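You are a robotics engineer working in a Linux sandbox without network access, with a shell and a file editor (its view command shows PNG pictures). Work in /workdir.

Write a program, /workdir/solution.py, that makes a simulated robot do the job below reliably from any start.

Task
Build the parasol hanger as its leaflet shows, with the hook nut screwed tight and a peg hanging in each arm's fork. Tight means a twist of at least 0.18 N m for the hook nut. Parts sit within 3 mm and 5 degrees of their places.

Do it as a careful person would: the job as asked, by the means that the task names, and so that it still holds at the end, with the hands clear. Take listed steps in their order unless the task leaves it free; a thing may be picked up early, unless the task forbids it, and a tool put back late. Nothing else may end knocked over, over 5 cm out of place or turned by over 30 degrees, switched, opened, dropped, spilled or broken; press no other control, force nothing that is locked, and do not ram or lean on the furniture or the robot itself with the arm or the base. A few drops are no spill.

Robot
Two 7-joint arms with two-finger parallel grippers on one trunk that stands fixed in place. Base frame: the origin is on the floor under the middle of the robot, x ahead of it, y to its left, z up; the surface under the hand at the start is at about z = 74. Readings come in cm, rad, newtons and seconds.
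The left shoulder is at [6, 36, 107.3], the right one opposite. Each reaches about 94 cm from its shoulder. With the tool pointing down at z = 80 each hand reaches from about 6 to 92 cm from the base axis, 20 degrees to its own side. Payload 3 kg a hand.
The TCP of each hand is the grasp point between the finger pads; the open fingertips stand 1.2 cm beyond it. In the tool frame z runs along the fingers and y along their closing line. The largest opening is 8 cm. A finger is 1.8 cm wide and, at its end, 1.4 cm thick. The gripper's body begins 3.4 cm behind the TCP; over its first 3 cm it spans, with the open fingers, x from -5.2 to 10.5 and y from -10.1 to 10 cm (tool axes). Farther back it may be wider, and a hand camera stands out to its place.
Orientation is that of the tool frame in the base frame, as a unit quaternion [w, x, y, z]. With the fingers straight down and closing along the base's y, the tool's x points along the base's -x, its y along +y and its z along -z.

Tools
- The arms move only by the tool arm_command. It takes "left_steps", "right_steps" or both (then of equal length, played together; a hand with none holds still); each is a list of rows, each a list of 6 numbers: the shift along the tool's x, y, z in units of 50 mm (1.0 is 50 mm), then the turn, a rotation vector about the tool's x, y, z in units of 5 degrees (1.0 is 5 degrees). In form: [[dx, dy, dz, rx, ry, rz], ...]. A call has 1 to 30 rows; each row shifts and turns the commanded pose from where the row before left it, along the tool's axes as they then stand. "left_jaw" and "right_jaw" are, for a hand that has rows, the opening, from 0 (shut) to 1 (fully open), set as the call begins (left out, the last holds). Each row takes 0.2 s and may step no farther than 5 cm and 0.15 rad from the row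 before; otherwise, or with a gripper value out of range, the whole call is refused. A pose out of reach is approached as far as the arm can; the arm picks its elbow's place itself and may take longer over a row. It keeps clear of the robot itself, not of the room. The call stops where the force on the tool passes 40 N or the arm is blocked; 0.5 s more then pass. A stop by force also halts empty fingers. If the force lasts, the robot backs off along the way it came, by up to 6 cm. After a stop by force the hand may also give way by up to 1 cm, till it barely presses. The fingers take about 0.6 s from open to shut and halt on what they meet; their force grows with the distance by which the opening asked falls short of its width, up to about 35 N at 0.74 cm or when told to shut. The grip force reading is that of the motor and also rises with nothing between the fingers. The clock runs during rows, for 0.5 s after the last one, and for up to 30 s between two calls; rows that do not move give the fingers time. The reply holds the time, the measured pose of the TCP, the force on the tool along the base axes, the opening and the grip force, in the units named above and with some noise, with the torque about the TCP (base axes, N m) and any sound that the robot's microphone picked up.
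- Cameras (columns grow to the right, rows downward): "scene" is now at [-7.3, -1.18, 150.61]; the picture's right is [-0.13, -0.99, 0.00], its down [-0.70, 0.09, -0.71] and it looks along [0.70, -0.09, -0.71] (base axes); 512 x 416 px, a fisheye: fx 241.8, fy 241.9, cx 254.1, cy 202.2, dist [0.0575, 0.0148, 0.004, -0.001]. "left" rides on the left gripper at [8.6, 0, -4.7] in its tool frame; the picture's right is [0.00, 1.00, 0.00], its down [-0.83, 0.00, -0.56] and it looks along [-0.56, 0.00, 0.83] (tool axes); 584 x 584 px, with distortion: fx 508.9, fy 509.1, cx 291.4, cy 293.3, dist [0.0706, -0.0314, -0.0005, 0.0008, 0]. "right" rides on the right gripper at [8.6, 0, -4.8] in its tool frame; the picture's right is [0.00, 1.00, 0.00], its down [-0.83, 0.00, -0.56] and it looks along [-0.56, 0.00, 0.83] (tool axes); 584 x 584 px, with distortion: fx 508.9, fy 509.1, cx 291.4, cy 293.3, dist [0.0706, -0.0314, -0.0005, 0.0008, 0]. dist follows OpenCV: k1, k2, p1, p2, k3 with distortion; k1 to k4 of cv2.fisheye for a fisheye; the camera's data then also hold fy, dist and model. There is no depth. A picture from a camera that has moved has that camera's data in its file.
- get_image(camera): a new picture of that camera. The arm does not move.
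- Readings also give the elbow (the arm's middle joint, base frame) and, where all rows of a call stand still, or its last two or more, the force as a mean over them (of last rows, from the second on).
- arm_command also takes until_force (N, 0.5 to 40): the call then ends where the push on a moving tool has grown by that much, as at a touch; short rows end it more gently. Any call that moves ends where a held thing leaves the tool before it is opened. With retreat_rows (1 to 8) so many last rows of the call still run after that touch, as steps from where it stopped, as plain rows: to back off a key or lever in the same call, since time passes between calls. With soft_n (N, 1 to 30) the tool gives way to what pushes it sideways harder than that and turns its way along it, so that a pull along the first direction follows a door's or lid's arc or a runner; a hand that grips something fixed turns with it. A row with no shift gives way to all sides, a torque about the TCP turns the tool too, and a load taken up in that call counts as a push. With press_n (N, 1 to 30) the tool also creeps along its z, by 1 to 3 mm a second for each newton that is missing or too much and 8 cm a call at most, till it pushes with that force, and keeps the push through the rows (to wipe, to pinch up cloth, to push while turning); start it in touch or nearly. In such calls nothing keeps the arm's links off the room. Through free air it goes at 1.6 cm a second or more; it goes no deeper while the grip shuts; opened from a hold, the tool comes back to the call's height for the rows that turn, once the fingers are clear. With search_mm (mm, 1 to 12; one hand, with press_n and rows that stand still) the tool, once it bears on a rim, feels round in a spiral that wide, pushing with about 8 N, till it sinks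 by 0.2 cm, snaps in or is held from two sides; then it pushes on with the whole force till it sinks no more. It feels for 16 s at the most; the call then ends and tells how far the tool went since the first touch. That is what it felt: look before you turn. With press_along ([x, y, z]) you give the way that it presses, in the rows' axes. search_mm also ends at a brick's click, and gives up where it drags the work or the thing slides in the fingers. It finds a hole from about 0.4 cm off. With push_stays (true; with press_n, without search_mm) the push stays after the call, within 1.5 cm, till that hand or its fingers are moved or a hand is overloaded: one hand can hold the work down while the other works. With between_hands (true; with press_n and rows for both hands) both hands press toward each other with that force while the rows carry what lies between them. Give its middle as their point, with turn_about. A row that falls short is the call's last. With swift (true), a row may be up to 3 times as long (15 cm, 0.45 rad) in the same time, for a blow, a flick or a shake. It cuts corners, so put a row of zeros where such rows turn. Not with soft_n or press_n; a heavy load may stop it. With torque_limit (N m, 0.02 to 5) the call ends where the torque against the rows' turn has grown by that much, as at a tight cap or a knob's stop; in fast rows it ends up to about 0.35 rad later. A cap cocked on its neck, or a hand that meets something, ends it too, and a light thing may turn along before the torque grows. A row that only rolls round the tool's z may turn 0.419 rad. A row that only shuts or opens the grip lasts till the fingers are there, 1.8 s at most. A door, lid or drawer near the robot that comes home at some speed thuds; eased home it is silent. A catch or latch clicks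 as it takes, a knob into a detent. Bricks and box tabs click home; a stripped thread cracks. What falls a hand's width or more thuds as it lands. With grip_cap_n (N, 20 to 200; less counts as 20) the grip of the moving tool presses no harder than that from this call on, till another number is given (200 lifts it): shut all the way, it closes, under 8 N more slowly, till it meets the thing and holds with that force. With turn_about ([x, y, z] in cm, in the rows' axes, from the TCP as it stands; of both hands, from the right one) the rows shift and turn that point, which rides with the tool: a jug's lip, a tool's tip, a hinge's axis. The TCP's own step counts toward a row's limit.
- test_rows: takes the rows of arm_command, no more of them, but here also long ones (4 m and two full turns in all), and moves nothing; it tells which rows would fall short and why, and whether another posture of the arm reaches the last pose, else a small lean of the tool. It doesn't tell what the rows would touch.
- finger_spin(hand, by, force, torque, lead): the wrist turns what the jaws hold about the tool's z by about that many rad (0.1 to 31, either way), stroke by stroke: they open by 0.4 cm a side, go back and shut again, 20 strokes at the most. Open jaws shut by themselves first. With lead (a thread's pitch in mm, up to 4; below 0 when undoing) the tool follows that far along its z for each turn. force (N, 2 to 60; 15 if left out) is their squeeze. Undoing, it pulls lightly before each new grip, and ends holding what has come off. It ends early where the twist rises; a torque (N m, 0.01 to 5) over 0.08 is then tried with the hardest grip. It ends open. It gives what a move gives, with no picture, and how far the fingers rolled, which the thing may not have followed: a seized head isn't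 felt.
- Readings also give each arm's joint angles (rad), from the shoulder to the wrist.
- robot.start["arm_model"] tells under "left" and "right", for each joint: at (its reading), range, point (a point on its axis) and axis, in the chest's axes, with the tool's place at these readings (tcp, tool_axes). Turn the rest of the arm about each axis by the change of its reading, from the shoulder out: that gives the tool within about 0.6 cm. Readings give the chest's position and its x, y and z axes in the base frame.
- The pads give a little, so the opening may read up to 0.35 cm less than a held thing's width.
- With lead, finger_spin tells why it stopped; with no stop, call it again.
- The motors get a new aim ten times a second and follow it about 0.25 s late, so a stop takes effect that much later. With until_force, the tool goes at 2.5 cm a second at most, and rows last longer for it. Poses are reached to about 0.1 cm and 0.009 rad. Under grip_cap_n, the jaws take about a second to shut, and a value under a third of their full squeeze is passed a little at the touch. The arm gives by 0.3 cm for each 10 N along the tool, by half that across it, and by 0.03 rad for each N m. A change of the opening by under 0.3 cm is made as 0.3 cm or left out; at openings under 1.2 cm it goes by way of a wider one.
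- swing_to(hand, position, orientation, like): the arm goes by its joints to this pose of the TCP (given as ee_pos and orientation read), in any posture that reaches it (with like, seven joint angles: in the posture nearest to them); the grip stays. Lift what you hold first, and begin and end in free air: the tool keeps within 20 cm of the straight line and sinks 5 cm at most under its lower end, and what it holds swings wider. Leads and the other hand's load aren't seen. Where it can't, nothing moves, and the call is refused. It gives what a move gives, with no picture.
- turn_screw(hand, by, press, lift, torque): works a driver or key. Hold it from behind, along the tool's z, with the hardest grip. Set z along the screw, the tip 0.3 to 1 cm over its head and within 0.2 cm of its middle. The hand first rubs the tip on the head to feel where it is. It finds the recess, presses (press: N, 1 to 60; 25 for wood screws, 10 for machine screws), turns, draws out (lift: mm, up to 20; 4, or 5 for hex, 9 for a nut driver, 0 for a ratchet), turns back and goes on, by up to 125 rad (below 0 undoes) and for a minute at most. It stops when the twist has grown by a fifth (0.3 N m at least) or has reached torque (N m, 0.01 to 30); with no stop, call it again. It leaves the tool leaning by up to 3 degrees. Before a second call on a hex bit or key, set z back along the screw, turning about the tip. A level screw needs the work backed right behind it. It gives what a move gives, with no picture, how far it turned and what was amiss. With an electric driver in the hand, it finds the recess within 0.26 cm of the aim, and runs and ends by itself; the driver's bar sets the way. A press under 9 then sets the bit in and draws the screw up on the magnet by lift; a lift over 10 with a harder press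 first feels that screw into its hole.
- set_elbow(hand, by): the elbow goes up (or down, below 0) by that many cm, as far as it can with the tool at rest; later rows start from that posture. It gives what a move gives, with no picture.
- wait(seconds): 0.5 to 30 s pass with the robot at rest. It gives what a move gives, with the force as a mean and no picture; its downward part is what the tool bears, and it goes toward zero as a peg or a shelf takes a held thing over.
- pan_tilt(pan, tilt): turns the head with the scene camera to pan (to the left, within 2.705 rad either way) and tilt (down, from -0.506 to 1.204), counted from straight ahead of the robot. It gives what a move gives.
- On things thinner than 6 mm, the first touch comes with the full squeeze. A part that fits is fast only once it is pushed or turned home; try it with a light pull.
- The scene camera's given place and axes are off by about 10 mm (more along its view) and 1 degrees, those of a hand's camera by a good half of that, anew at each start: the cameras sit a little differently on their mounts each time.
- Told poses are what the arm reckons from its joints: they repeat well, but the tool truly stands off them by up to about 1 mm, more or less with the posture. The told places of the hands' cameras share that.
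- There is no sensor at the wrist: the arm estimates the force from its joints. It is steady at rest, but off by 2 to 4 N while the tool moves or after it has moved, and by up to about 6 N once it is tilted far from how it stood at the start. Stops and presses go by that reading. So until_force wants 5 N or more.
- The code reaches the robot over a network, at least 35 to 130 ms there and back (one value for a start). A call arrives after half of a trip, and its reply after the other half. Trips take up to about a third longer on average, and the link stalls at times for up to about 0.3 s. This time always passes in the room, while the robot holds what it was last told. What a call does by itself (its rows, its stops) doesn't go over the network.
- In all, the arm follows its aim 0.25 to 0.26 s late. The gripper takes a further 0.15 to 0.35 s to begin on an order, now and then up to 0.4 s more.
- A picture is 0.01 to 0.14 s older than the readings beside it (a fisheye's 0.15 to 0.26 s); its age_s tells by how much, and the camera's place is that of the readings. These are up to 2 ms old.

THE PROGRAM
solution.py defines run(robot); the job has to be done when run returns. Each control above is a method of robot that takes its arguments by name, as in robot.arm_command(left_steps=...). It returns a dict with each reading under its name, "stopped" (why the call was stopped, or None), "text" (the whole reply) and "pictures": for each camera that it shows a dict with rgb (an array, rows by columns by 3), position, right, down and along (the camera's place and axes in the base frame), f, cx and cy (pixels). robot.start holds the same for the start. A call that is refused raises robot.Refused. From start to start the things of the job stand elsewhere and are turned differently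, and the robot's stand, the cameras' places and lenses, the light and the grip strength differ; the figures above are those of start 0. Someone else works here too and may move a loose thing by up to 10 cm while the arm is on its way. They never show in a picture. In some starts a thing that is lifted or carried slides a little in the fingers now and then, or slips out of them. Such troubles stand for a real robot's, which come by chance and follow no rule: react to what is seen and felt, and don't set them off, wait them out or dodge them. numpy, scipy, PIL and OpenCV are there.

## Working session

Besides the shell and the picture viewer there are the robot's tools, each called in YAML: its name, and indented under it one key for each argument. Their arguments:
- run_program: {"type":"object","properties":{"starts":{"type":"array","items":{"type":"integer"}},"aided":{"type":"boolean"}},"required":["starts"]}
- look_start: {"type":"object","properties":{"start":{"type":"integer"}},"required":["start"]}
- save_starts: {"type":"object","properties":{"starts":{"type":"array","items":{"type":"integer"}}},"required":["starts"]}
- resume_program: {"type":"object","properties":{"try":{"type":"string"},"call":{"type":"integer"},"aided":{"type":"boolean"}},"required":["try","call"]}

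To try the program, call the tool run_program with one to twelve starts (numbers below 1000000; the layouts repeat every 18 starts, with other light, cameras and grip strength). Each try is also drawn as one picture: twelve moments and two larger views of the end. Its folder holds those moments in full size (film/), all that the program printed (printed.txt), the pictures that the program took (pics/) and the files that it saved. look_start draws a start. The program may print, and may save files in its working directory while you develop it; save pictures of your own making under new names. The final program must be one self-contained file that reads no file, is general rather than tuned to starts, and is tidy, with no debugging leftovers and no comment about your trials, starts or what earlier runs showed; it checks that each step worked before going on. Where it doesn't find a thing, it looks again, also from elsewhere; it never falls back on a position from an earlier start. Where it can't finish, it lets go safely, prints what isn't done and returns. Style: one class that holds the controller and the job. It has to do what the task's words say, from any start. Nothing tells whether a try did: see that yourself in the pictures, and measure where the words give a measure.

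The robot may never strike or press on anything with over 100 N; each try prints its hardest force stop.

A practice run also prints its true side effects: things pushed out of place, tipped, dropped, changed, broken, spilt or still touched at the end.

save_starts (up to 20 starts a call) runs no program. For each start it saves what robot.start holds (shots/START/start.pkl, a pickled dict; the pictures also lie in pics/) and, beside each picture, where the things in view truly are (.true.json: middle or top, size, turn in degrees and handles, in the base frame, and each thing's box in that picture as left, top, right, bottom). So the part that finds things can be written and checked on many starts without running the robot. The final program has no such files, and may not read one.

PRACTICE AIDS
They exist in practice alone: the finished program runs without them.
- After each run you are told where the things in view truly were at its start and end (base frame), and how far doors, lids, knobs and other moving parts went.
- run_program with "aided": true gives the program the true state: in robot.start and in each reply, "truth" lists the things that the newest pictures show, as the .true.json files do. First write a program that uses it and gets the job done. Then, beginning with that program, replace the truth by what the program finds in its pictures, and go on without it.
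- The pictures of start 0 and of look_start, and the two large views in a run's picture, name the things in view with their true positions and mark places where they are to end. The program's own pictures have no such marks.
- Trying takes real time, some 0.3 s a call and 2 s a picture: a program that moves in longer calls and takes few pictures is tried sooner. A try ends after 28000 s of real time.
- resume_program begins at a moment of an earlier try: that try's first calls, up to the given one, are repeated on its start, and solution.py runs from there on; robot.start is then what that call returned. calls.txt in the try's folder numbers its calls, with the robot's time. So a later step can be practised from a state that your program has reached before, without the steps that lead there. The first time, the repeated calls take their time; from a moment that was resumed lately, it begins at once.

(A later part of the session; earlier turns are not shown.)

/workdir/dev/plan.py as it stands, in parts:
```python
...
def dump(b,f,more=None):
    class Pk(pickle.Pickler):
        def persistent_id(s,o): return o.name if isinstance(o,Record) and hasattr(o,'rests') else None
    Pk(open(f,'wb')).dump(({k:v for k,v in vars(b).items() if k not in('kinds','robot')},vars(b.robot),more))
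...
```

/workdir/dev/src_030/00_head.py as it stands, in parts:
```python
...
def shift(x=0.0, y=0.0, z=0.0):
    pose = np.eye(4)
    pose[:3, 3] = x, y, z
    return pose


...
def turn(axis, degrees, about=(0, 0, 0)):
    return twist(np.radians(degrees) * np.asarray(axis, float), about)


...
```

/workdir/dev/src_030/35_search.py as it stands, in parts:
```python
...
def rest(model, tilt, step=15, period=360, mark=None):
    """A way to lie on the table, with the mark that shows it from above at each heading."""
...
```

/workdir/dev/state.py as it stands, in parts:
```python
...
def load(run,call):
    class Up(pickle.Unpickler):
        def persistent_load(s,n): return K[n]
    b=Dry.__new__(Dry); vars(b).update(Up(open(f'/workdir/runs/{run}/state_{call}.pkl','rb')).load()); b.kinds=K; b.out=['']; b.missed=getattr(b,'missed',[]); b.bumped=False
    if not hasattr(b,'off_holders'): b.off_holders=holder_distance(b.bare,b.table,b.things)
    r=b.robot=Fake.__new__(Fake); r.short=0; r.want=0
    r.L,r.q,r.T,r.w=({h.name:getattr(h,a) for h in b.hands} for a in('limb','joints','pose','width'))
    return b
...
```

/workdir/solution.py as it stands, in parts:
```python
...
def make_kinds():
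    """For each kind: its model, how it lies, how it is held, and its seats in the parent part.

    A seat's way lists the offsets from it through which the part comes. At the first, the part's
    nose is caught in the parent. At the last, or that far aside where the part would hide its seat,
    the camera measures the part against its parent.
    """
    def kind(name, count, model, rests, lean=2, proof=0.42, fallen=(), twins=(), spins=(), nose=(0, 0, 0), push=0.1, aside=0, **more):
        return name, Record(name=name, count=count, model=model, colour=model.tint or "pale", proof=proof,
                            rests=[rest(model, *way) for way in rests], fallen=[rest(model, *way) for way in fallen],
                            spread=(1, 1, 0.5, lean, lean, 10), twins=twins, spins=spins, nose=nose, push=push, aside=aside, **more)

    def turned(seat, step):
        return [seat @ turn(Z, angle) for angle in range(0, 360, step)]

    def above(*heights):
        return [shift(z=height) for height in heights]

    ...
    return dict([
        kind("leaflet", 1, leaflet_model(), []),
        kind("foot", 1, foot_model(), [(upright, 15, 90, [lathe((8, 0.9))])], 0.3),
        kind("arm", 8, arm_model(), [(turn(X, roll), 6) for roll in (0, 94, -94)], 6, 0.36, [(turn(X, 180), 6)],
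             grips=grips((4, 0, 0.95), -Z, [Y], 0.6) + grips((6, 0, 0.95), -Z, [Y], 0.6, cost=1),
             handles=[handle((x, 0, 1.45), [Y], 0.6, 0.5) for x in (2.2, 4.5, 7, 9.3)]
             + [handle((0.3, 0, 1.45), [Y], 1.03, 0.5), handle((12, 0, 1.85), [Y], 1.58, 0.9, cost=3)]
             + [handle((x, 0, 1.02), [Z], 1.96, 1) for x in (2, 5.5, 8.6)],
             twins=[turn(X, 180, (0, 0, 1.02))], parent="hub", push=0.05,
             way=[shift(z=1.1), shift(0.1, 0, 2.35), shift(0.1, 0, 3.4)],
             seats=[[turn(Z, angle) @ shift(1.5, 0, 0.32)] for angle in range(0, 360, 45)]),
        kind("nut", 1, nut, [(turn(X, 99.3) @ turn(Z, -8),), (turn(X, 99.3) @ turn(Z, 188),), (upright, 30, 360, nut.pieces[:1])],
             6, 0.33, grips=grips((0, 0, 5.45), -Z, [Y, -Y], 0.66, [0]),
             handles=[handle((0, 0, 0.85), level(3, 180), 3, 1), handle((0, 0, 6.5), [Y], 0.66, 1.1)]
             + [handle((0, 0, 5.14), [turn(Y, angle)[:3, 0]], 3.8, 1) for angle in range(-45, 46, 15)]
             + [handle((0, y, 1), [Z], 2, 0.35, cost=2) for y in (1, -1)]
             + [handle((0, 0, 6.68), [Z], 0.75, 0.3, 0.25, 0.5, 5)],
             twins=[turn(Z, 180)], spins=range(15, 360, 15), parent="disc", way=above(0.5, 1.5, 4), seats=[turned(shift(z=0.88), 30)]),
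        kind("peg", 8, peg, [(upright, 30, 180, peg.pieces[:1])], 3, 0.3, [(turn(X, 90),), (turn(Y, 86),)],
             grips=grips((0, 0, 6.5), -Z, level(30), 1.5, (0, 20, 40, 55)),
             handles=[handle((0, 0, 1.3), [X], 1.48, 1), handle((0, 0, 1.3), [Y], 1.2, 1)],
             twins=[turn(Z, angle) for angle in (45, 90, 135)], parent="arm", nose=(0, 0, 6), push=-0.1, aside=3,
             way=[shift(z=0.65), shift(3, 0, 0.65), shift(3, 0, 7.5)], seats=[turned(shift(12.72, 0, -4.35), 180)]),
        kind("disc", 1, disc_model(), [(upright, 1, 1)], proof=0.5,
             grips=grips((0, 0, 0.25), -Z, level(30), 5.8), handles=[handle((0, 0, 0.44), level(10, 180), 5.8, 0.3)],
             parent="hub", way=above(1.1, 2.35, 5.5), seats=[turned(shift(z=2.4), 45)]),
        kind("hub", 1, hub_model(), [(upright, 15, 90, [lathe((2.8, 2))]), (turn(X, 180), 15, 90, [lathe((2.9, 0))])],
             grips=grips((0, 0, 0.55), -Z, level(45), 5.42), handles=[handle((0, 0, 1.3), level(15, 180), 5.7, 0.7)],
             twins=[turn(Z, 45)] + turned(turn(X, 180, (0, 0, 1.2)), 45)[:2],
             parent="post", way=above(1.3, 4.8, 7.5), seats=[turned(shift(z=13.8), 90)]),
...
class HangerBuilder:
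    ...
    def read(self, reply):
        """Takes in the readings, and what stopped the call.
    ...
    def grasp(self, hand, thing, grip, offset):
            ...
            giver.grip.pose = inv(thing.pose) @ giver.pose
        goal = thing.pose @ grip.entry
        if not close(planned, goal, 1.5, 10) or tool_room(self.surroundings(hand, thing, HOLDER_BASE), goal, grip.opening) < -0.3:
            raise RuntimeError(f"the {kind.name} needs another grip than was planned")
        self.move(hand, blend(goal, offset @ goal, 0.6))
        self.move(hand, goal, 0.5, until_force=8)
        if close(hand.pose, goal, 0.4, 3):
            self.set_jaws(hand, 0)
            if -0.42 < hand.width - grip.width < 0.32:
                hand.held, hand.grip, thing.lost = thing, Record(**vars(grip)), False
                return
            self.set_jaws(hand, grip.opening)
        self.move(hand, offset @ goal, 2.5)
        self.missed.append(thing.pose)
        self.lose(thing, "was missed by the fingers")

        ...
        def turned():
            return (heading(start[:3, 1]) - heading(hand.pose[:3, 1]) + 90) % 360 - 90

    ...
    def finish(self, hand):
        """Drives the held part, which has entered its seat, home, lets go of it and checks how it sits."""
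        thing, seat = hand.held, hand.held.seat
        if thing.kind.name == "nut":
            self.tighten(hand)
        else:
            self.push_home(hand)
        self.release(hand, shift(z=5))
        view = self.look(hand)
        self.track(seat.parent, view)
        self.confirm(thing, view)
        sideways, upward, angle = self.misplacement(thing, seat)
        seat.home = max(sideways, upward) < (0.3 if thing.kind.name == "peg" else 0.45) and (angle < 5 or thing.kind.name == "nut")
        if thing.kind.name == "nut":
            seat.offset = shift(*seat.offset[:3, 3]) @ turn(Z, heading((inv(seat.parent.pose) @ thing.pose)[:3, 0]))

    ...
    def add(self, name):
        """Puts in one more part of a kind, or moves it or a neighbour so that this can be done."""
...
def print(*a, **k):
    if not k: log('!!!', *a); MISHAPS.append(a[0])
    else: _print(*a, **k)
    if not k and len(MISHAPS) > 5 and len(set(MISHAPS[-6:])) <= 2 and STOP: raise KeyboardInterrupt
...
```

```bash
cd /workdir; python - <<'E'
import pickle
V=pickle.load(open('/workdir/runs/030_start120/dump.pkl','rb'))['views']
print({(tuple(t['centre']),t['yaw'],t['tilt']) for v in V[-4:] for t in v['truth'] if 'arm' in t['name']})
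E
cat > /tmp/ed.py <<'E'
exec(open('/workdir/dev/ed.py').read())
sub(B,'''        seat.home = max(sideways, upward) < (0.3 if thing.kind.name == "peg" else 0.45) and (angle < 5 or thing.kind.name == "nut")
''','''        seat.home = max(sideways, upward) < thing.kind.play[0] and angle < thing.kind.play[1]
''')
sub(B,'if -0.42 < hand.width - grip.width < 0.32:','if not self.stop and -0.42 < hand.width - grip.width < 0.32:')
K='38_kinds'
sub(K,'''    def kind(name, count, model, rests, lean=2, proof=0.42, fallen=(), twins=(), spins=(), nose=(0, 0, 0), push=0.1, aside=0, **more):
        return name, Record(name=name, count=count, model=model, colour=model.tint or "pale", proof=proof,
                            rests=[rest(model, *way) for way in rests], fallen=[rest(model, *way) for way in fallen],
                            spread=(1, 1, 0.5, lean, lean, 10), twins=twins, spins=spins, nose=nose, push=push, aside=aside, **more)
''','''    def kind(name, count, model, rests, lean=2, proof=0.42, fallen=(), **more):
        usual = {"twins": (), "spins": (), "nose": (0, 0, 0), "push": 0.1, "aside": 0, "play": (0.45, 5)}
        return name, Record(name=name, count=count, model=model, colour=model.tint or "pale", proof=proof,
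                            rests=[rest(model, *way) for way in rests], fallen=[rest(model, *way) for way in fallen],
                            spread=(1, 1, 0.5, lean, lean, 10), **{**usual, **more})
''')
sub(K,'''    the camera measures the part against its parent.
''','''    the camera measures the part against its parent. play is how far (cm, degrees) a part that is
    home may seem to be off its seat, proof the share of its outline that a picture has to show, and
    twins and spins are the poses and turns in which it looks much the same.
''')
sub(K,'parent="hub", push=0.05,','parent="hub", push=0.05, play=(0.45, 8),')
sub(K,'''             twins=[turn(Z, 180)], spins=range(15, 360, 15), parent="disc", way=above(0.5, 1.5, 4), seats=[turned(shift(z=0.88), 30)]),''',
'''             twins=[turn(Z, 180)], spins=range(15, 360, 15), parent="disc", play=(0.5, 180),
             way=above(0.5, 1.5, 4), seats=[turned(shift(z=0.88), 30)]),''')
sub(K,'push=-0.1, aside=3,','push=-0.1, aside=3, play=(0.3, 5),')
E
python /tmp/ed.py; cat src/00_head.py src/10_solids.py src/20_parts.py src/35_search.py; dev/build.sh final; awk '{if(length>120)a++; if(length>130)b++; if(length>140)c++} END{print NR,a,b,c}' solution.py; python -m pyflakes solution.py; python -m pycodestyle --version
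```

```text
{((67.4, -3.2, 90.5), 43.0, 0), ((66.9, -15.3, 90.5), -47.0, 0), ((52.5, -8.7, 90.5), 178.0, 0), ((69.6, -9.3, 90.5), -2.0, 0), ((55.3, -2.6, 90.5), 132.0, 0), ((54.7, -14.8, 90.5), -137.0, 0), ((61.5, -0.5, 90.5), 87.0, 0)}
"""Builds the parasol hanger: post, hub, eight arms, locking disc, hook nut and eight pegs.

Lengths are in cm and poses are 4 x 4 matrices in the base frame unless said otherwise. Parts are
located by fitting their models to the edges in the hand cameras' pictures, and every move is
checked against a model of what stands on the table.
"""
from itertools import compress, product, takewhile
from types import SimpleNamespace as Record

import cv2
import numpy as np
from scipy.optimize import least_squares
from scipy.spatial import ConvexHull, cKDTree
from scipy.spatial.transform import Rotation

X, Y, Z = np.eye(3)
inv = np.linalg.inv
norm = np.linalg.norm


# ---------------------------------------------------------------- geometry

def shift(x=0.0, y=0.0, z=0.0):
    pose = np.eye(4)
    pose[:3, 3] = x, y, z
    return pose


def twist(rotvec, about=(0, 0, 0)):
    """The turn by a rotation vector (rad) about a point."""
    pose = np.eye(4)
    pose[:3, :3] = cv2.Rodrigues(np.asarray(rotvec, float))[0]
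    pose[:3, 3] = about - pose[:3, :3] @ about
    return pose


def turn(axis, degrees, about=(0, 0, 0)):
    return twist(np.radians(degrees) * np.asarray(axis, float), about)


def frame(origin, axes):
    pose = shift(*origin)
    left, _, right = np.linalg.svd(np.asarray(axes, float))
    pose[:3, :3] = left @ right
    return pose


def apply(pose, points):
    return np.asarray(points, float) @ pose[:3, :3].T + pose[:3, 3]


def unit(vectors):
    return vectors / np.maximum(norm(vectors, axis=-1, keepdims=True), 1e-12)


def rotvec_of(pose):
    return Rotation.from_matrix(pose[:3, :3]).as_rotvec()


def angle_between(a, b):
    return np.degrees(np.arccos(np.clip(unit(a) @ unit(b), -1, 1)))


def heading(vector):
    return np.degrees(np.arctan2(vector[1], vector[0]))


def blend(a, b, share):
    """The pose that lies that share of the straight way from a to b."""
    pose = a @ twist(share * rotvec_of(inv(a) @ b))
    pose[:3, 3] = a[:3, 3] + share * (b[:3, 3] - a[:3, 3])
    return pose


def apart(a, b):
    """Distance (cm) and angle (degrees) between two poses."""
    return norm(a[:3, 3] - b[:3, 3]), np.degrees(norm(rotvec_of(inv(a) @ b)))


def close(a, b, distance, angle):
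    """Whether two poses lie within that distance (cm) and angle (degrees) of each other."""
    return np.all(np.less(apart(a, b), (distance, angle)))


# ---------------------------------------------------------------- solid models

def box(xs, ys, zs):
    return np.array(list(product(xs, ys, zs)), float)


def lathe(*rings, sides=48):
    """A convex body of revolution about z from (radius, height) pairs."""
    angles = np.arange(sides) * 2 * np.pi / sides
    return np.array([(r * np.cos(a), r * np.sin(a), z) for r, z in rings for a in angles])


def square(*rings):
    """A convex body of square section from (half width, height) pairs."""
    return np.vstack([box((-r, r), (-r, r), (z,)) for r, z in rings])


def mirrored(piece, axis):
    return [piece, piece * (1 - 2 * axis)]


def rod(a, b, radius):
    """A round bar with tapered ends, so that a chain of such bars has no sharp edges at its joints."""
    a, b = np.array(a, float), np.array(b, float)
    along, length = unit(b - a), norm(b - a)
    return apply(frame(a, np.column_stack([np.cross(Y, along), Y, along])),
                 lathe((radius - 0.07, -0.125), (radius, 0), (radius, length), (radius - 0.07, length + 0.125), sides=16))


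def solid(pieces, mouths=(), tint=None):
    """A model made of convex pieces, with points along its edges and over its skin.

    A mouth is the outline of an opening in a face, given with that face's normal.
    """
    planes, edges, skin = [], [], []
    for piece in pieces:
        hull = ConvexHull(piece)
        face = np.argmax(hull.equations[:, :3] @ hull.equations[:, :3].T > 1 - 1e-7, axis=1)
        planes.append(hull.equations[np.unique(face)])
        for i, (corners, neighbours) in enumerate(zip(hull.simplices, hull.neighbors)):
            for k, j in enumerate(neighbours):
                if i < j and face[i] != face[j]:
                    edges.append((*piece[np.delete(corners, k)], *hull.equations[[i, j], :3]))
            a, b, c = piece[corners]
            steps = int(max(norm(b - a), norm(c - a), norm(c - b)) / 0.5) + 1
            u, v = np.mgrid[:steps + 1, :steps + 1].reshape(2, -1, 1) / steps
            skin.append((a + u * (b - a) + v * (c - a))[(u + v)[:, 0] <= 1 + 1e-9])
    model = Record(planes=np.vstack(planes), first=np.cumsum([0] + [len(p) for p in planes[:-1]]),
                   pieces=pieces, corners=np.vstack(pieces), tint=tint)
    samples = []
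    for a, b, n1, n2 in edges + [(a, b, normal, unit(ring.mean(0) - (a + b) / 2))
                                 for ring, normal in mouths for a, b in zip(ring, np.roll(ring, 1, 0))]:
        count = int(norm(b - a) / 0.06) + 1
        points = a + (np.arange(count)[:, None] + 0.5) / count * (b - a)
        samples.append(np.hstack([points, np.tile(np.r_[unit(b - a), n1, n2], (count, 1))]))
    samples = np.vstack(samples)
    point, n1, n2 = samples[:, :3], samples[:, 6:9], samples[:, 9:]
    keep = np.ones(len(point), bool)
    for a, b in ((n1, n2), (n2, n1)):
        outward = unit(b - a * np.sum(a * b, axis=1, keepdims=True))
        keep &= depth_in(model, point + 0.02 * outward - 0.002 * a) < 0
    keep |= np.any([cKDTree(ring).query(point)[0] < norm(ring[0] - ring[1]) for ring, _ in mouths], axis=0) & (
        np.arange(len(point)) >= sum(int(norm(e[1] - e[0]) / 0.06) + 1 for e in edges))
    order = np.random.default_rng(0).permutation(np.flatnonzero(keep))
    model.point, model.tangent, model.n1, model.n2 = np.split(samples[order], 4, axis=1)
    model.sharp = np.sum(model.n1 * model.n2, axis=1) < 0.85
    skin = np.vstack(skin)
    skin = skin[np.argsort(-norm(skin - skin.mean(0), axis=1))]
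    model.skin = skin[np.unique(np.floor(skin / 0.5), axis=0, return_index=True)[1]]
    model.middle = (model.corners.min(0) + model.corners.max(0)) / 2
    model.radius = norm(model.corners - model.middle, axis=1).max()
    return model


def depth_in(model, points):
    """How deep points lie in a model; below 0 they are at least that far outside it."""
    heights = points @ model.planes[:, :3].T + model.planes[:, 3]
    return -np.maximum.reduceat(heights, model.first, axis=1).min(axis=1)


def first_hit(model, eye, points):
    """The share of the way from the eye to each point at which the model is met, or infinity."""
    slope = (points - eye) @ model.planes[:, :3].T
    slope[np.abs(slope) < 1e-12] = 1e-12
    share = -(model.planes[:, :3] @ eye + model.planes[:, 3]) / slope
    enter = np.maximum.reduceat(np.where(slope < 0, share, 0), model.first, axis=1)
    leave = np.minimum.reduceat(np.where(slope > 0, share, np.inf), model.first, axis=1)
    return np.where(enter < leave - 1e-5, enter, np.inf).min(axis=1)


# ---------------------------------------------------------------- the parts

def around(piece, count):
    return [apply(turn(Z, 360 * k / count), piece) for k in range(count)]


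def foot_model():
    wall = [(s * x, x, z) for s in (1, -1) for x, z in ((1.43, 0.84), (1.43, 4.98), (0.92, 4.98), (0.72, 4.78), (0.72, 0.84))]
    return solid([lathe((8, 0), (7.8, 0.84), (1.5, 1.1), sides=96)] + around(np.array(wall), 4))


def post_model():
    return solid([lathe((1.6, 13.3), (1.6, 13.8)), square((0.55, 0), (0.7, 0.15), (0.7, 13.4)),
                  square((0.7, 13.7), (0.7, 15.95), (0.5, 16.15)), lathe((0.4, 16), (0.4, 18.1), (0.32, 18.2), sides=24)])


def hub_model():
    slant, corner = np.tan(np.pi / 8), 1 / np.cos(np.pi / 8)
    half_tooth = np.array([point for inner, gap, z in ((2.05, 0.32, 0.36), (2.05, 0.32, 2.2), (2.185, 0.455, 2.4))
                           for point in ((inner, gap, z), (inner, inner * slant, z), (2.71, gap, z), (2.71, 2.71 * slant, z))])
    core = apply(turn(Z, 22.5), lathe((1.43 * corner, 0.36), (1.43 * corner, 2.2), (1.295 * corner, 2.4), sides=8))
    hole = np.vstack(around(np.array([(0.728, 0.728, 2.4)]), 4))
    return solid([lathe((2.94, 0), (2.94, 0.36)), core] + around(half_tooth, 8) + around(half_tooth * (1, -1, 1), 8),
                 [(hole, Z), (hole * (1, 1, 0), -Z)])


def arm_model():
    web = np.vstack([box((0.475, 9.45), (-0.3, 0.3), (0.04,)), box((0.475, 11.28), (-0.3, 0.3), (2,)),
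                     box((11.28,), (-0.3, 0.3), (1.52,))])
    tip = np.vstack([box((13.47,), (0.3, 0.79), (1.52, 2)), box((14.17,), (0.54, 0.79), (1.78, 2.26))])
    return solid([web, box((0, 0.575), (-0.517, 0.517), (0.08, 2)), box((11.28, 12.37), (-0.79, 0.79), (1.52, 2))]
                 + mirrored(box((12.27, 13.47), (0.3, 0.79), (1.52, 2)), Y) + mirrored(tip, Y), tint="blue")


def disc_model():
    return solid([lathe((2.9, 0), (2.9, 0.88), sides=64)],
                 [(lathe((0.45, 0.88), sides=24), Z), (lathe((0.45, 0), sides=24), -Z)])


def nut_model():
    hook = [(0, 0, 1.9), (0, 0, 3.16)] + [(-1.58 * np.cos(a), 0, 5.14 + 1.58 * np.sin(a))
                                          for a in np.radians(np.linspace(-47, 186, 11))]
    return solid([lathe((1.5, 0), (1.5, 1.48), (1.27, 2))] + [rod(a, b, 0.33) for a, b in zip(hook, hook[1:])],
                 [(lathe((0.43, 0), sides=24), -Z)], tint="blue")


def peg_model():
    leg = np.vstack([box((0.05, 0.74), (-0.6, 0.6), (2.2,)), box((0.7, 1.05), (-0.6, 0.6), (4.7,))])
    return solid([lathe((0.77, 6.35), (0.77, 7.4), (0.6, 7.6), sides=24), lathe((0.24, 2.2), (0.24, 6.45), sides=16),
                  box((-0.74, 0.74), (-0.6, 0.6), (0, 2.3))] + mirrored(leg, X), tint="pink")


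def leaflet_model():
    return solid([np.vstack([box((0, 19.3), (-21, 21), (0,)), box((14.5,), (-21, 21), (26.5,))])])


# ---------------------------------------------------------------- finding things on the table

CELL = 0.3
GROUND = np.moveaxis(np.mgrid[20:106:CELL, -70:70:CELL], 0, -1)    # the part of the table within the arms' reach


def rest(model, tilt, step=15, period=360, mark=None):
    """A way to lie on the table, with the mark that shows it from above at each heading."""
    mark = [apply(tilt, piece) for piece in mark or model.pieces]
    low, high = np.vstack(mark).min(axis=0), np.vstack(mark).max(axis=0)
    middle, floor = (low + high) / 2, apply(tilt, model.corners)[:, 2].min()
    half = int((norm(high[:2] - low[:2]) / 2 + 2) / CELL)
    headings, stencils = np.arange(0, period, step), []
    for angle in headings:
        blank = np.ones((2 * half + 1,) * 2, np.uint8)
        for piece in mark:
            cells = apply(turn(Z, angle), piece - middle)[:, 1::-1] / CELL + half
            cv2.fillConvexPoly(blank, cv2.convexHull(np.int32(16 * cells)), 0, shift=4)
        away = cv2.distanceTransform(blank, cv2.DIST_L2, 3) * CELL
        inside, halo = away == 0, (away > 0.55) & (away < 1.6)
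        stencils.append(np.float32(inside / inside.sum() - halo / halo.sum()))
    return Record(pose=shift(-middle[0], -middle[1], -floor) @ tilt, height=middle[2] - floor,
                  headings=headings, stencils=stencils)


def plan_view(views, images, weights, height):
    """The weighted mean of images, one for each view, as seen from above on a level plane."""
    points = np.column_stack([GROUND.reshape(-1, 2), np.full(GROUND.size // 2, height)])
    total, sum_of_weights = np.zeros(GROUND.shape[:2], np.float32), 1e-3
    for view, image, weight in zip(views, images, weights):
        pixels, depths = project(view, points)
        seen = in_picture(view, pixels, depths).reshape(total.shape)
        pixels = pixels.reshape(GROUND.shape)
        weight = seen * pick_values(weight, pixels / 4)
        total += weight * pick_values(cv2.GaussianBlur(image, (0, 0), 1), pixels)
        sum_of_weights = sum_of_weights + weight
    nearby = cv2.GaussianBlur(total, (0, 0), 10) / cv2.GaussianBlur(sum_of_weights, (0, 0), 10)
    return (total + 0.1 * nearby) / (sum_of_weights + 0.1), sum_of_weights > 0.5


def open_ground(view, table, others):
    """A quarter-size mask of where a view shows neither the fingers nor those other things."""
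    pixels = np.mgrid[:view.size[0]:4, :view.size[1]:4].T
    free = unhidden(view, on_plane(view, pixels.reshape(-1, 2), table), others).reshape(pixels.shape[:2])
    return cv2.erode(np.float32(free), np.ones((3, 3)))


def best_views(views, point, count):
    """The views that have a point nearest to their middle."""
    offsets = [angle_between(point - view.camera[:3, 3], view.camera[:3, 2]) for view in views]
    return [views[i] for i in np.argsort(offsets)[:count] if offsets[i] < 40]


def search(views, kind, rests, count, table, known):
    """The poses of up to count things of a kind that rest in those ways, besides the known things."""
    others = [(thing.kind.model, thing.pose) for thing in known]
    alike = [pair for pair, thing in zip(others, known) if kind.colour in (thing.kind.colour, "pale") or thing.kind.name == "leaflet"]
    masks = [open_ground(view, table, alike) for view in views]
    tries, found = [], []
    scores = np.empty((sum(len(way.headings) for way in rests), *GROUND.shape[:2]), np.float16)
    for way in rests:
        colour, seen = plan_view(views, [view.tints[kind.colour] for view in views], masks, table + way.height)
        for angle, stencil in zip(way.headings, way.stencils):
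            scores[len(tries)] = seen * cv2.filter2D(colour, -1, stencil, borderType=cv2.BORDER_REPLICATE)
            tries.append((way, angle))
    peaks = np.float32(scores.max(axis=0))
    for _ in range(2 * count + 8):
        cell = np.unravel_index(peaks.argmax(), peaks.shape)
        sure = [result.peak for result in found if result.support > 1.3 * kind.proof]
        if peaks[cell] < (0.75 * min(sure) if len(sure) >= count else 0.12):
            break
        near = tuple(slice(max(c - 8, 0), c + 9) for c in cell)
        local, spots = scores[:, near[0], near[1]].reshape(len(tries), -1), GROUND[near].reshape(-1, 2)
        best, guesses = local.max(axis=1), []
        for i in np.argsort(-best):
            way, angle = tries[i]
            rivals = [(a, score) for w, a, score, _ in guesses if w is way]
            if best[i] > 0.4 * peaks[cell] and all(abs(a - angle) > 14 and best[i] > 0.75 * score for a, score in rivals):
                guesses.append((way, angle, best[i], shift(*spots[local[i].argmax()], table) @ turn(Z, angle) @ way.pose))
        chosen = best_views(views, np.r_[GROUND[cell], table + guesses[0][0].height], 4)
        rough = [fit(chosen[:2], kind.model, guess, kind.spread, others, spacing=5) for *_, guess in guesses]
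        rough.sort(key=lambda result: -result.merit)
        result = best_of(fit(chosen, kind.model, result.pose, kind.spread, others, reach=6) for result in rough[:3])
        taken = np.r_[GROUND[cell], table][None]
        if result.support > kind.proof and result.count > 40:
            taken = np.vstack([taken, apply(result.pose, kind.model.skin)])
            if all(overlap(kind.model, result.pose, earlier.pose) < 0.25 for earlier in found):
                result.peak = peaks[cell]
                found.append(result)
                others.append((kind.model, result.pose))
        peaks[cKDTree(taken[:, :2]).query(GROUND, distance_upper_bound=2)[0] < 2] = 0
    return [result.pose for result in sorted(found, key=lambda result: -result.support)[:count]]


def find_leaflet(views, model, table):
    """The leaflet's pose, from the long pale edge on which it stands, or None."""
    masks = [open_ground(view, table, ()) for view in views]
    pale = plan_view(views, [view.tints["pale"] for view in views], masks, table)[0]
    best, guess = 0.3, None
    for angle in range(-40, 41, 4):
        depth, across = np.moveaxis(np.mgrid[-80:81, -80:81].T.swapaxes(0, 1) * CELL @ turn(Z, angle)[:2, :2], -1, 0)
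        sheet = (depth > 0) & (depth < 4) & (np.abs(across) < 21)
        border = (depth > -3) & (depth < 4) & (np.abs(across) < 25) & ~sheet
        score = cv2.filter2D(pale, -1, np.float32(sheet / sheet.sum() - border / border.sum()), borderType=cv2.BORDER_CONSTANT)
        if score.max() > best:
            best, guess = score.max(), shift(*GROUND.reshape(-1, 2)[score.argmax()], table) @ turn(Z, angle)
    return guess if guess is None else fit(views, model, guess, (1, 1, 0.02, 0.02, 0.02, 3), reach=14, spacing=6).pose


def overlap(model, pose, other):
    """The share of a model's skin at one pose that lies on or in the same model at another."""
    return np.mean(depth_in(model, apply(inv(other) @ pose, model.skin[::3])) > -0.3)
1841 57 16 2
python3.13: No module named pyflakes
python3.13: No module named pycodestyle
```

```bash
cd /workdir; python - <<'E'
import ast,re,collections
s=open('solution.py').read(); t=ast.parse(s)
words=collections.Counter(re.findall(r'[A-Za-z_]\w*',s))
names=set()
for n in ast.walk(t):
    if isinstance(n,(ast.FunctionDef,ast.ClassDef)): names.add(n.name)
    if isinstance(n,ast.Name) and isinstance(n.ctx,ast.Store): names.add(n.id)
    if isinstance(n,ast.arg): names.add(n.arg)
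print('once',[n for n in names if words[n]<2])
st={n.attr for n in ast.walk(t) if isinstance(n,ast.Attribute) and isinstance(n.ctx,ast.Store)}|{k.arg for n in ast.walk(t) if isinstance(n,ast.Call) and getattr(n.func,'id','') in('Record','kind') for k in n.keywords}
ld={n.attr for n in ast.walk(t) if isinstance(n,ast.Attribute) and isinstance(n.ctx,ast.Load)}
print('attrs never read',st-ld)
for f in ast.walk(t):
    if isinstance(f,ast.FunctionDef):
        S={n.id for n in ast.walk(f) if isinstance(n,ast.Name) and isinstance(n.ctx,ast.Store)}|{a.arg for a in f.args.args}
        Ld={n.id for n in ast.walk(f) if isinstance(n,ast.Name) and isinstance(n.ctx,ast.Load)}
        if S-Ld-{'_','self'}: print(f.name,S-Ld-{'_','self'})
print('no doc',[f.name for f in ast.walk(t) if isinstance(f,ast.FunctionDef) and not ast.get_docstring(f) and f.end_lineno-f.lineno>4])
E
grep -n '.\{121,\}' src/*.py | sed 's/^src\///' | cut -c1-175
```

```text
once ['__init__']
attrs never read {None, 'twist'}
no doc ['hub_model', 'arm_model', '__init__', 'take_route', 'look', 'set_down', 'attempt']
10_solids.py:27:                 lathe((radius - 0.07, -0.125), (radius, 0), (radius, length), (radius - 0.07, length + 0.125), sides=16))
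20_parts.py:8:    wall = [(s * x, x, z) for s in (1, -1) for x, z in ((1.43, 0.84), (1.43, 4.98), (0.92, 4.98), (0.72, 4.78), (0.72, 0.84))]
20_parts.py:14:                  square((0.7, 13.7), (0.7, 15.95), (0.5, 16.15)), lathe((0.4, 16), (0.4, 18.1), (0.32, 18.2), sides=24)])
20_parts.py:20:                           for point in ((inner, gap, z), (inner, inner * slant, z), (2.71, gap, z), (2.71, 2.71 * slant, z))])
30_vision.py:183:    return [shift(*(view.camera[:3, :2] @ offset / scale)) @ guess for offset in shifts[peaks][np.argsort(-score[peaks])[:3]]]
30_vision.py:189:    return solid(mirrored(np.vstack([box((-1.35, 1.35), (y, y + 1.3), (0.7,)), box((-1.35, 1.35), (y, y + 1.4), (-0.7,)),
30_vision.py:191:                 + mirrored(np.vstack([box((-1.35, 1.35), (y, y + 1.4), (-0.7,)), box((-1.35, 1.35), (y, y + 3), (-3.4,))]), Y))
35_search.py:57:    alike = [pair for pair, thing in zip(others, known) if kind.colour in (thing.kind.colour, "pale") or thing.kind.name == "leaflet"]
35_search.py:78:            if best[i] > 0.4 * peaks[cell] and all(abs(a - angle) > 14 and best[i] > 0.75 * score for a, score in rivals):
35_search.py:79:                guesses.append((way, angle, best[i], shift(*spots[local[i].argmax()], table) @ turn(Z, angle) @ way.pose))
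35_search.py:104:        score = cv2.filter2D(pale, -1, np.float32(sheet / sheet.sum() - border / border.sum()), borderType=cv2.BORDER_CONSTANT)
38_kinds.py:21:        pose = frame(tips, np.column_stack([np.cross(closing, approach), closing, approach])) @ shift(z=-dip) @ turn(Y, lean)
38_kinds.py:22:        result.append(Record(pose=pose, entry=pose, width=width, opening=min(width + 1.8, 8), cost=cost + (lean / 20) ** 2))
38_kinds.py:31:    return Record(point=point, closings=np.vstack([closings, np.negative(closings)]), width=width, depth=depth, gap=gap, short=short,
38_kinds.py:54:            for grip in grips(place.point + depth * approach, approach, [line], place.width, (0, 12, 24, 36, 48), place.cost + mismatch / 5):
38_kinds.py:56:                sweep = [(grip.entry @ shift(y=side * (span - least) / 2), span) for span in np.linspace(least, opening, 1 + 4 * abs(side))]
38_kinds.py:58:                if depth > 0.1 and all(hand_room(apply(inv(tool), skin + place.short * approach), span) > 0 for tool, span in sweep):
38_kinds.py:97:        kind("nut", 1, nut, [(turn(X, 99.3) @ turn(Z, -8),), (turn(X, 99.3) @ turn(Z, 188),), (upright, 30, 360, nut.pieces[:1])],
38_kinds.py:108:             twins=[turn(Z, angle) for angle in (45, 90, 135)], parent="arm", nose=(0, 0, 6), push=-0.1, aside=3, play=(0.3, 5),
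40_limbs.py:34:    return np.sum(8 * (near_low ** 2 + near_high ** 2) + swung * joints, axis=-1), 16 * (near_high - near_low) + 2 * swung
45_room.py:5:                 ((7, -1.7, -7.5), (10.6, 1.7, -3.4)), ((2, -1.3, -10), (8, 1.3, -5.5)), ((-4.2, -4.2, -29), (4.2, 4.2, -10.5))])
45_room.py:15:    return np.vstack([box(*(np.linspace(low, high, int((high - low) / step) + 2) for low, high in limits.T)) for limits in boxes])
45_room.py:75:    gaps = np.minimum(scene.tree.query(centres, distance_upper_bound=12)[0], centres[..., 2] - scene.table - HOLDER_HEIGHT)
45_room.py:89:        room = np.minimum([tool_room(scene, ways[i, k], openings[i]) for i in open_ways], limb_room(scene, limb, joints[open_ways]))
45_room.py:149:    """For each cell of the table, how far it is from a holder: a wide patch of edges that are not a lying thing's shadow."""
45_room.py:154:    away = distance_map(np.vstack([[(0, 0, 0)]] + [skin for skin in skins if skin[:, 2].min() < 0.3 and skin[:, 2].max() < 6]))
60_builder.py:46:        self.goal, self.failed = np.eye(4), []    # the end of the latest route, and those after which something went wrong
60_builder.py:121:        The robot finds a way of its own for each call, so the calls are kept short. Rows stand in for one that it refuses.
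60_builder.py:128:                reply = self.robot.swing_to(hand=hand.name, position=list(tools[-1, :3, 3]), orientation=[w, *xyz], like=list(line[-1]))
60_builder.py:142:        return Record(tree=cKDTree(np.vstack([[(0, 0, 0)], *points, *extra])), table=self.table, off_holders=self.off_holders, holder=holder)
60_builder.py:152:            return min(tool_room(scene, tool, hand.width), scene.tree.query(apply(tool, load), distance_upper_bound=3)[0].min() - 0.5)
60_builder.py:156:            tools = list(takewhile(lambda tool: room(tool) > least, (shift(*(length * direction)) @ pose for length in EXIT_LENGTHS)))
60_builder.py:238:                for view in self.look_down(hand, x + dx, (y + dy) * hand.side - 3, [angle * hand.side + k for k in (0, 45, -45)])]
60_builder.py:269:                np.linalg.cholesky(inv(spread + 0.04 ** 2 * np.eye(3))).T @ (apply(view.tool @ mount[view.hand.name], seen) - state[:3])
60_builder.py:295:            self.put(foot, min((pose @ turn(Z, angle) for angle in (0, 90, 180, 270)), key=lambda twin: apart(twin, foot.pose)[1]))
60_builder.py:302:                thing.lost = thing.seat.parent.lost or (thing.lost or name in ("arm", "peg")) and not self.seen(thing, views)
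60_builder.py:372:            return [fit([view], thing.kind.model, guess, (0.3, 0.07, 0.3, 1, 6, 2), others, 18, hand.pose, grip.pose[:3, 3])
60_builder.py:377:                    for (dx, dz), angle, sign in product(((0, 0), (-0.5, 0.3), (0.5, 0.3)), angles, (1, -1)) if angle or sign > 0]
60_builder.py:381:        if expected.count >= 100 and all(result.support < 1.3 * least or result.count < 100 for result in [expected, *results]):
60_builder.py:400:        return [Record(parent=parent, key=(parent.number, index), offset=offset, aside=kind.aside, cost=0.0, home=False, tries=0,
60_builder.py:413:        clear *= np.all([GROUND[..., 0] > 23] + [norm(GROUND - hand.rest[:2, 3], axis=2) > 24 for hand in self.hands], axis=0)
60_builder.py:432:        return SETBACK * sum(apart(tool, other)[0] < 1.5 and abs(tool[:3, 1] @ other[:3, 1]) > 0.94 for other in self.failed)
60_builder.py:441:        grips = [grip for grip in grips if tool_room(scene, thing.pose @ grip.entry, grip.opening) > 0 and least < scene.tree.query(
60_builder.py:444:        doubts = [self.setbacks(way[-3]) + 2 * SETBACK * meets_holder(scene, way[0], grip.opening) for grip, way in zip(grips, ways)]
60_builder.py:447:                 for grip, doubt, cost in zip(grips, doubts, way_costs(scene, hand.limb, ways, [grip.opening for grip in grips]))]
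60_builder.py:461:            picks = self.picks(thing, [Record(**{**vars(grip), "cost": grip.cost + 10}) for grip in grips], holder=HOLDER_BASE)
60_builder.py:469:        room = np.min([norm(GROUND - self.of_kind("foot")[0].pose[:2, 3], axis=2) - 15, distance_map(points), floor + 4], axis=0)
60_builder.py:481:        for point, yaw, roll, lean in product(tops(skin), range(0, 360, 15), (0, -20, 20), (0, -20, 20, 36, 52, 70, 85)):
60_builder.py:491:                   for tool, cost in zip(tools, costs + way_costs(scene, hand.limb, ways, [0] * len(ways))) if np.isfinite(cost)]
60_builder.py:519:        gone = [other for other in self.of_kind("peg") if other.kind is thing.kind and norm(other.pose[:2, 3] - pose[:2, 3]) > distance]
60_builder.py:527:            ways = [[turn(Z, -angle, seat.parent.pose[:3, 3]) @ way[0] for angle in (90, 140, 190, 140, 90, 45, 0, -10)] + way
60_builder.py:565:        if min(hand_room(apply(inv(taker.grip.pose @ shift(z=-back)), skin), taker.grip.opening) for back in (0, 3, 6)) < 0.7:
60_builder.py:573:        costs = np.array([0.1 * pose[2, 3] + self.setbacks(pose @ giver.grip.pose) + self.setbacks(pose @ taker.grip.pose @ shift(z=-7))
60_builder.py:583:        """Measures a thing, which may be in the other hand, from an offset before it, goes in and shuts the fingers on it."""
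60_builder.py:599:        if not close(planned, goal, 1.5, 10) or tool_room(self.surroundings(hand, thing, HOLDER_BASE), goal, grip.opening) < -0.3:
60_builder.py:687:        """Puts the held part into one of the seats; where it snags, draws it back and aims a little to the other side."""
60_builder.py:836:        return any(self.restage(self.carrying_picks(thing)) for gap, thing in sorted(gaps, key=lambda pair: pair[0]) if gap < 10)
```

```bash
cd /workdir; ls; wc -l src/*.py; cat dev/build.sh; cat dev/ed.py; grep -n '.\{121,\}' src/*.py | wc -l
```

```text
__pycache__
dev
pics
runs
shots
solution.py
src
start0
v
    84 src/00_head.py
    90 src/10_solids.py
    56 src/20_parts.py
   210 src/30_vision.py
   114 src/35_search.py
   120 src/38_kinds.py
    70 src/40_limbs.py
   158 src/45_room.py
   939 src/60_builder.py
  1841 total
#!/bin/bash
# usage: build.sh final | build.sh [STOP_T] [RUN_DIR CALL] ; dev/extra.py is appended when present
cd /workdir
cat src/*.py > solution.py
[ "$1" = final ] && exit
python - "$@" <<'PY'
import sys,base64,zlib,os
a=sys.argv[1:]; stop=float(a[0]) if a else 0
st=base64.b64encode(zlib.compress(open(f'runs/{a[1]}/state_{a[2]}.pkl','rb').read())).decode() if len(a)>2 else ''
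open('solution.py','a').write(f'\nSTOP={stop}\nCALL0={a[2] if st else 0}\nSTATE={st!r}\n'+open('dev/wrap.py').read()+(open('dev/extra.py').read() if os.path.exists('dev/extra.py') else ''))
PY
def sub(f,a,b):
    f='/workdir/src/'+f+'.py' if '/' not in f else f
    s=open(f).read(); assert s.count(a)==1,(f,s.count(a),a); open(f,'w').write(s.replace(a,b))
def cut(f,a,b,new):
    f='/workdir/src/'+f+'.py' if '/' not in f else f
    s=open(f).read(); assert s.count(a)==1,(f,s.count(a),a); i=s.index(a); j=s.index(b,i) if b else len(s); open(f,'w').write(s[:i]+new+s[j:])
B='60_builder'
57
```

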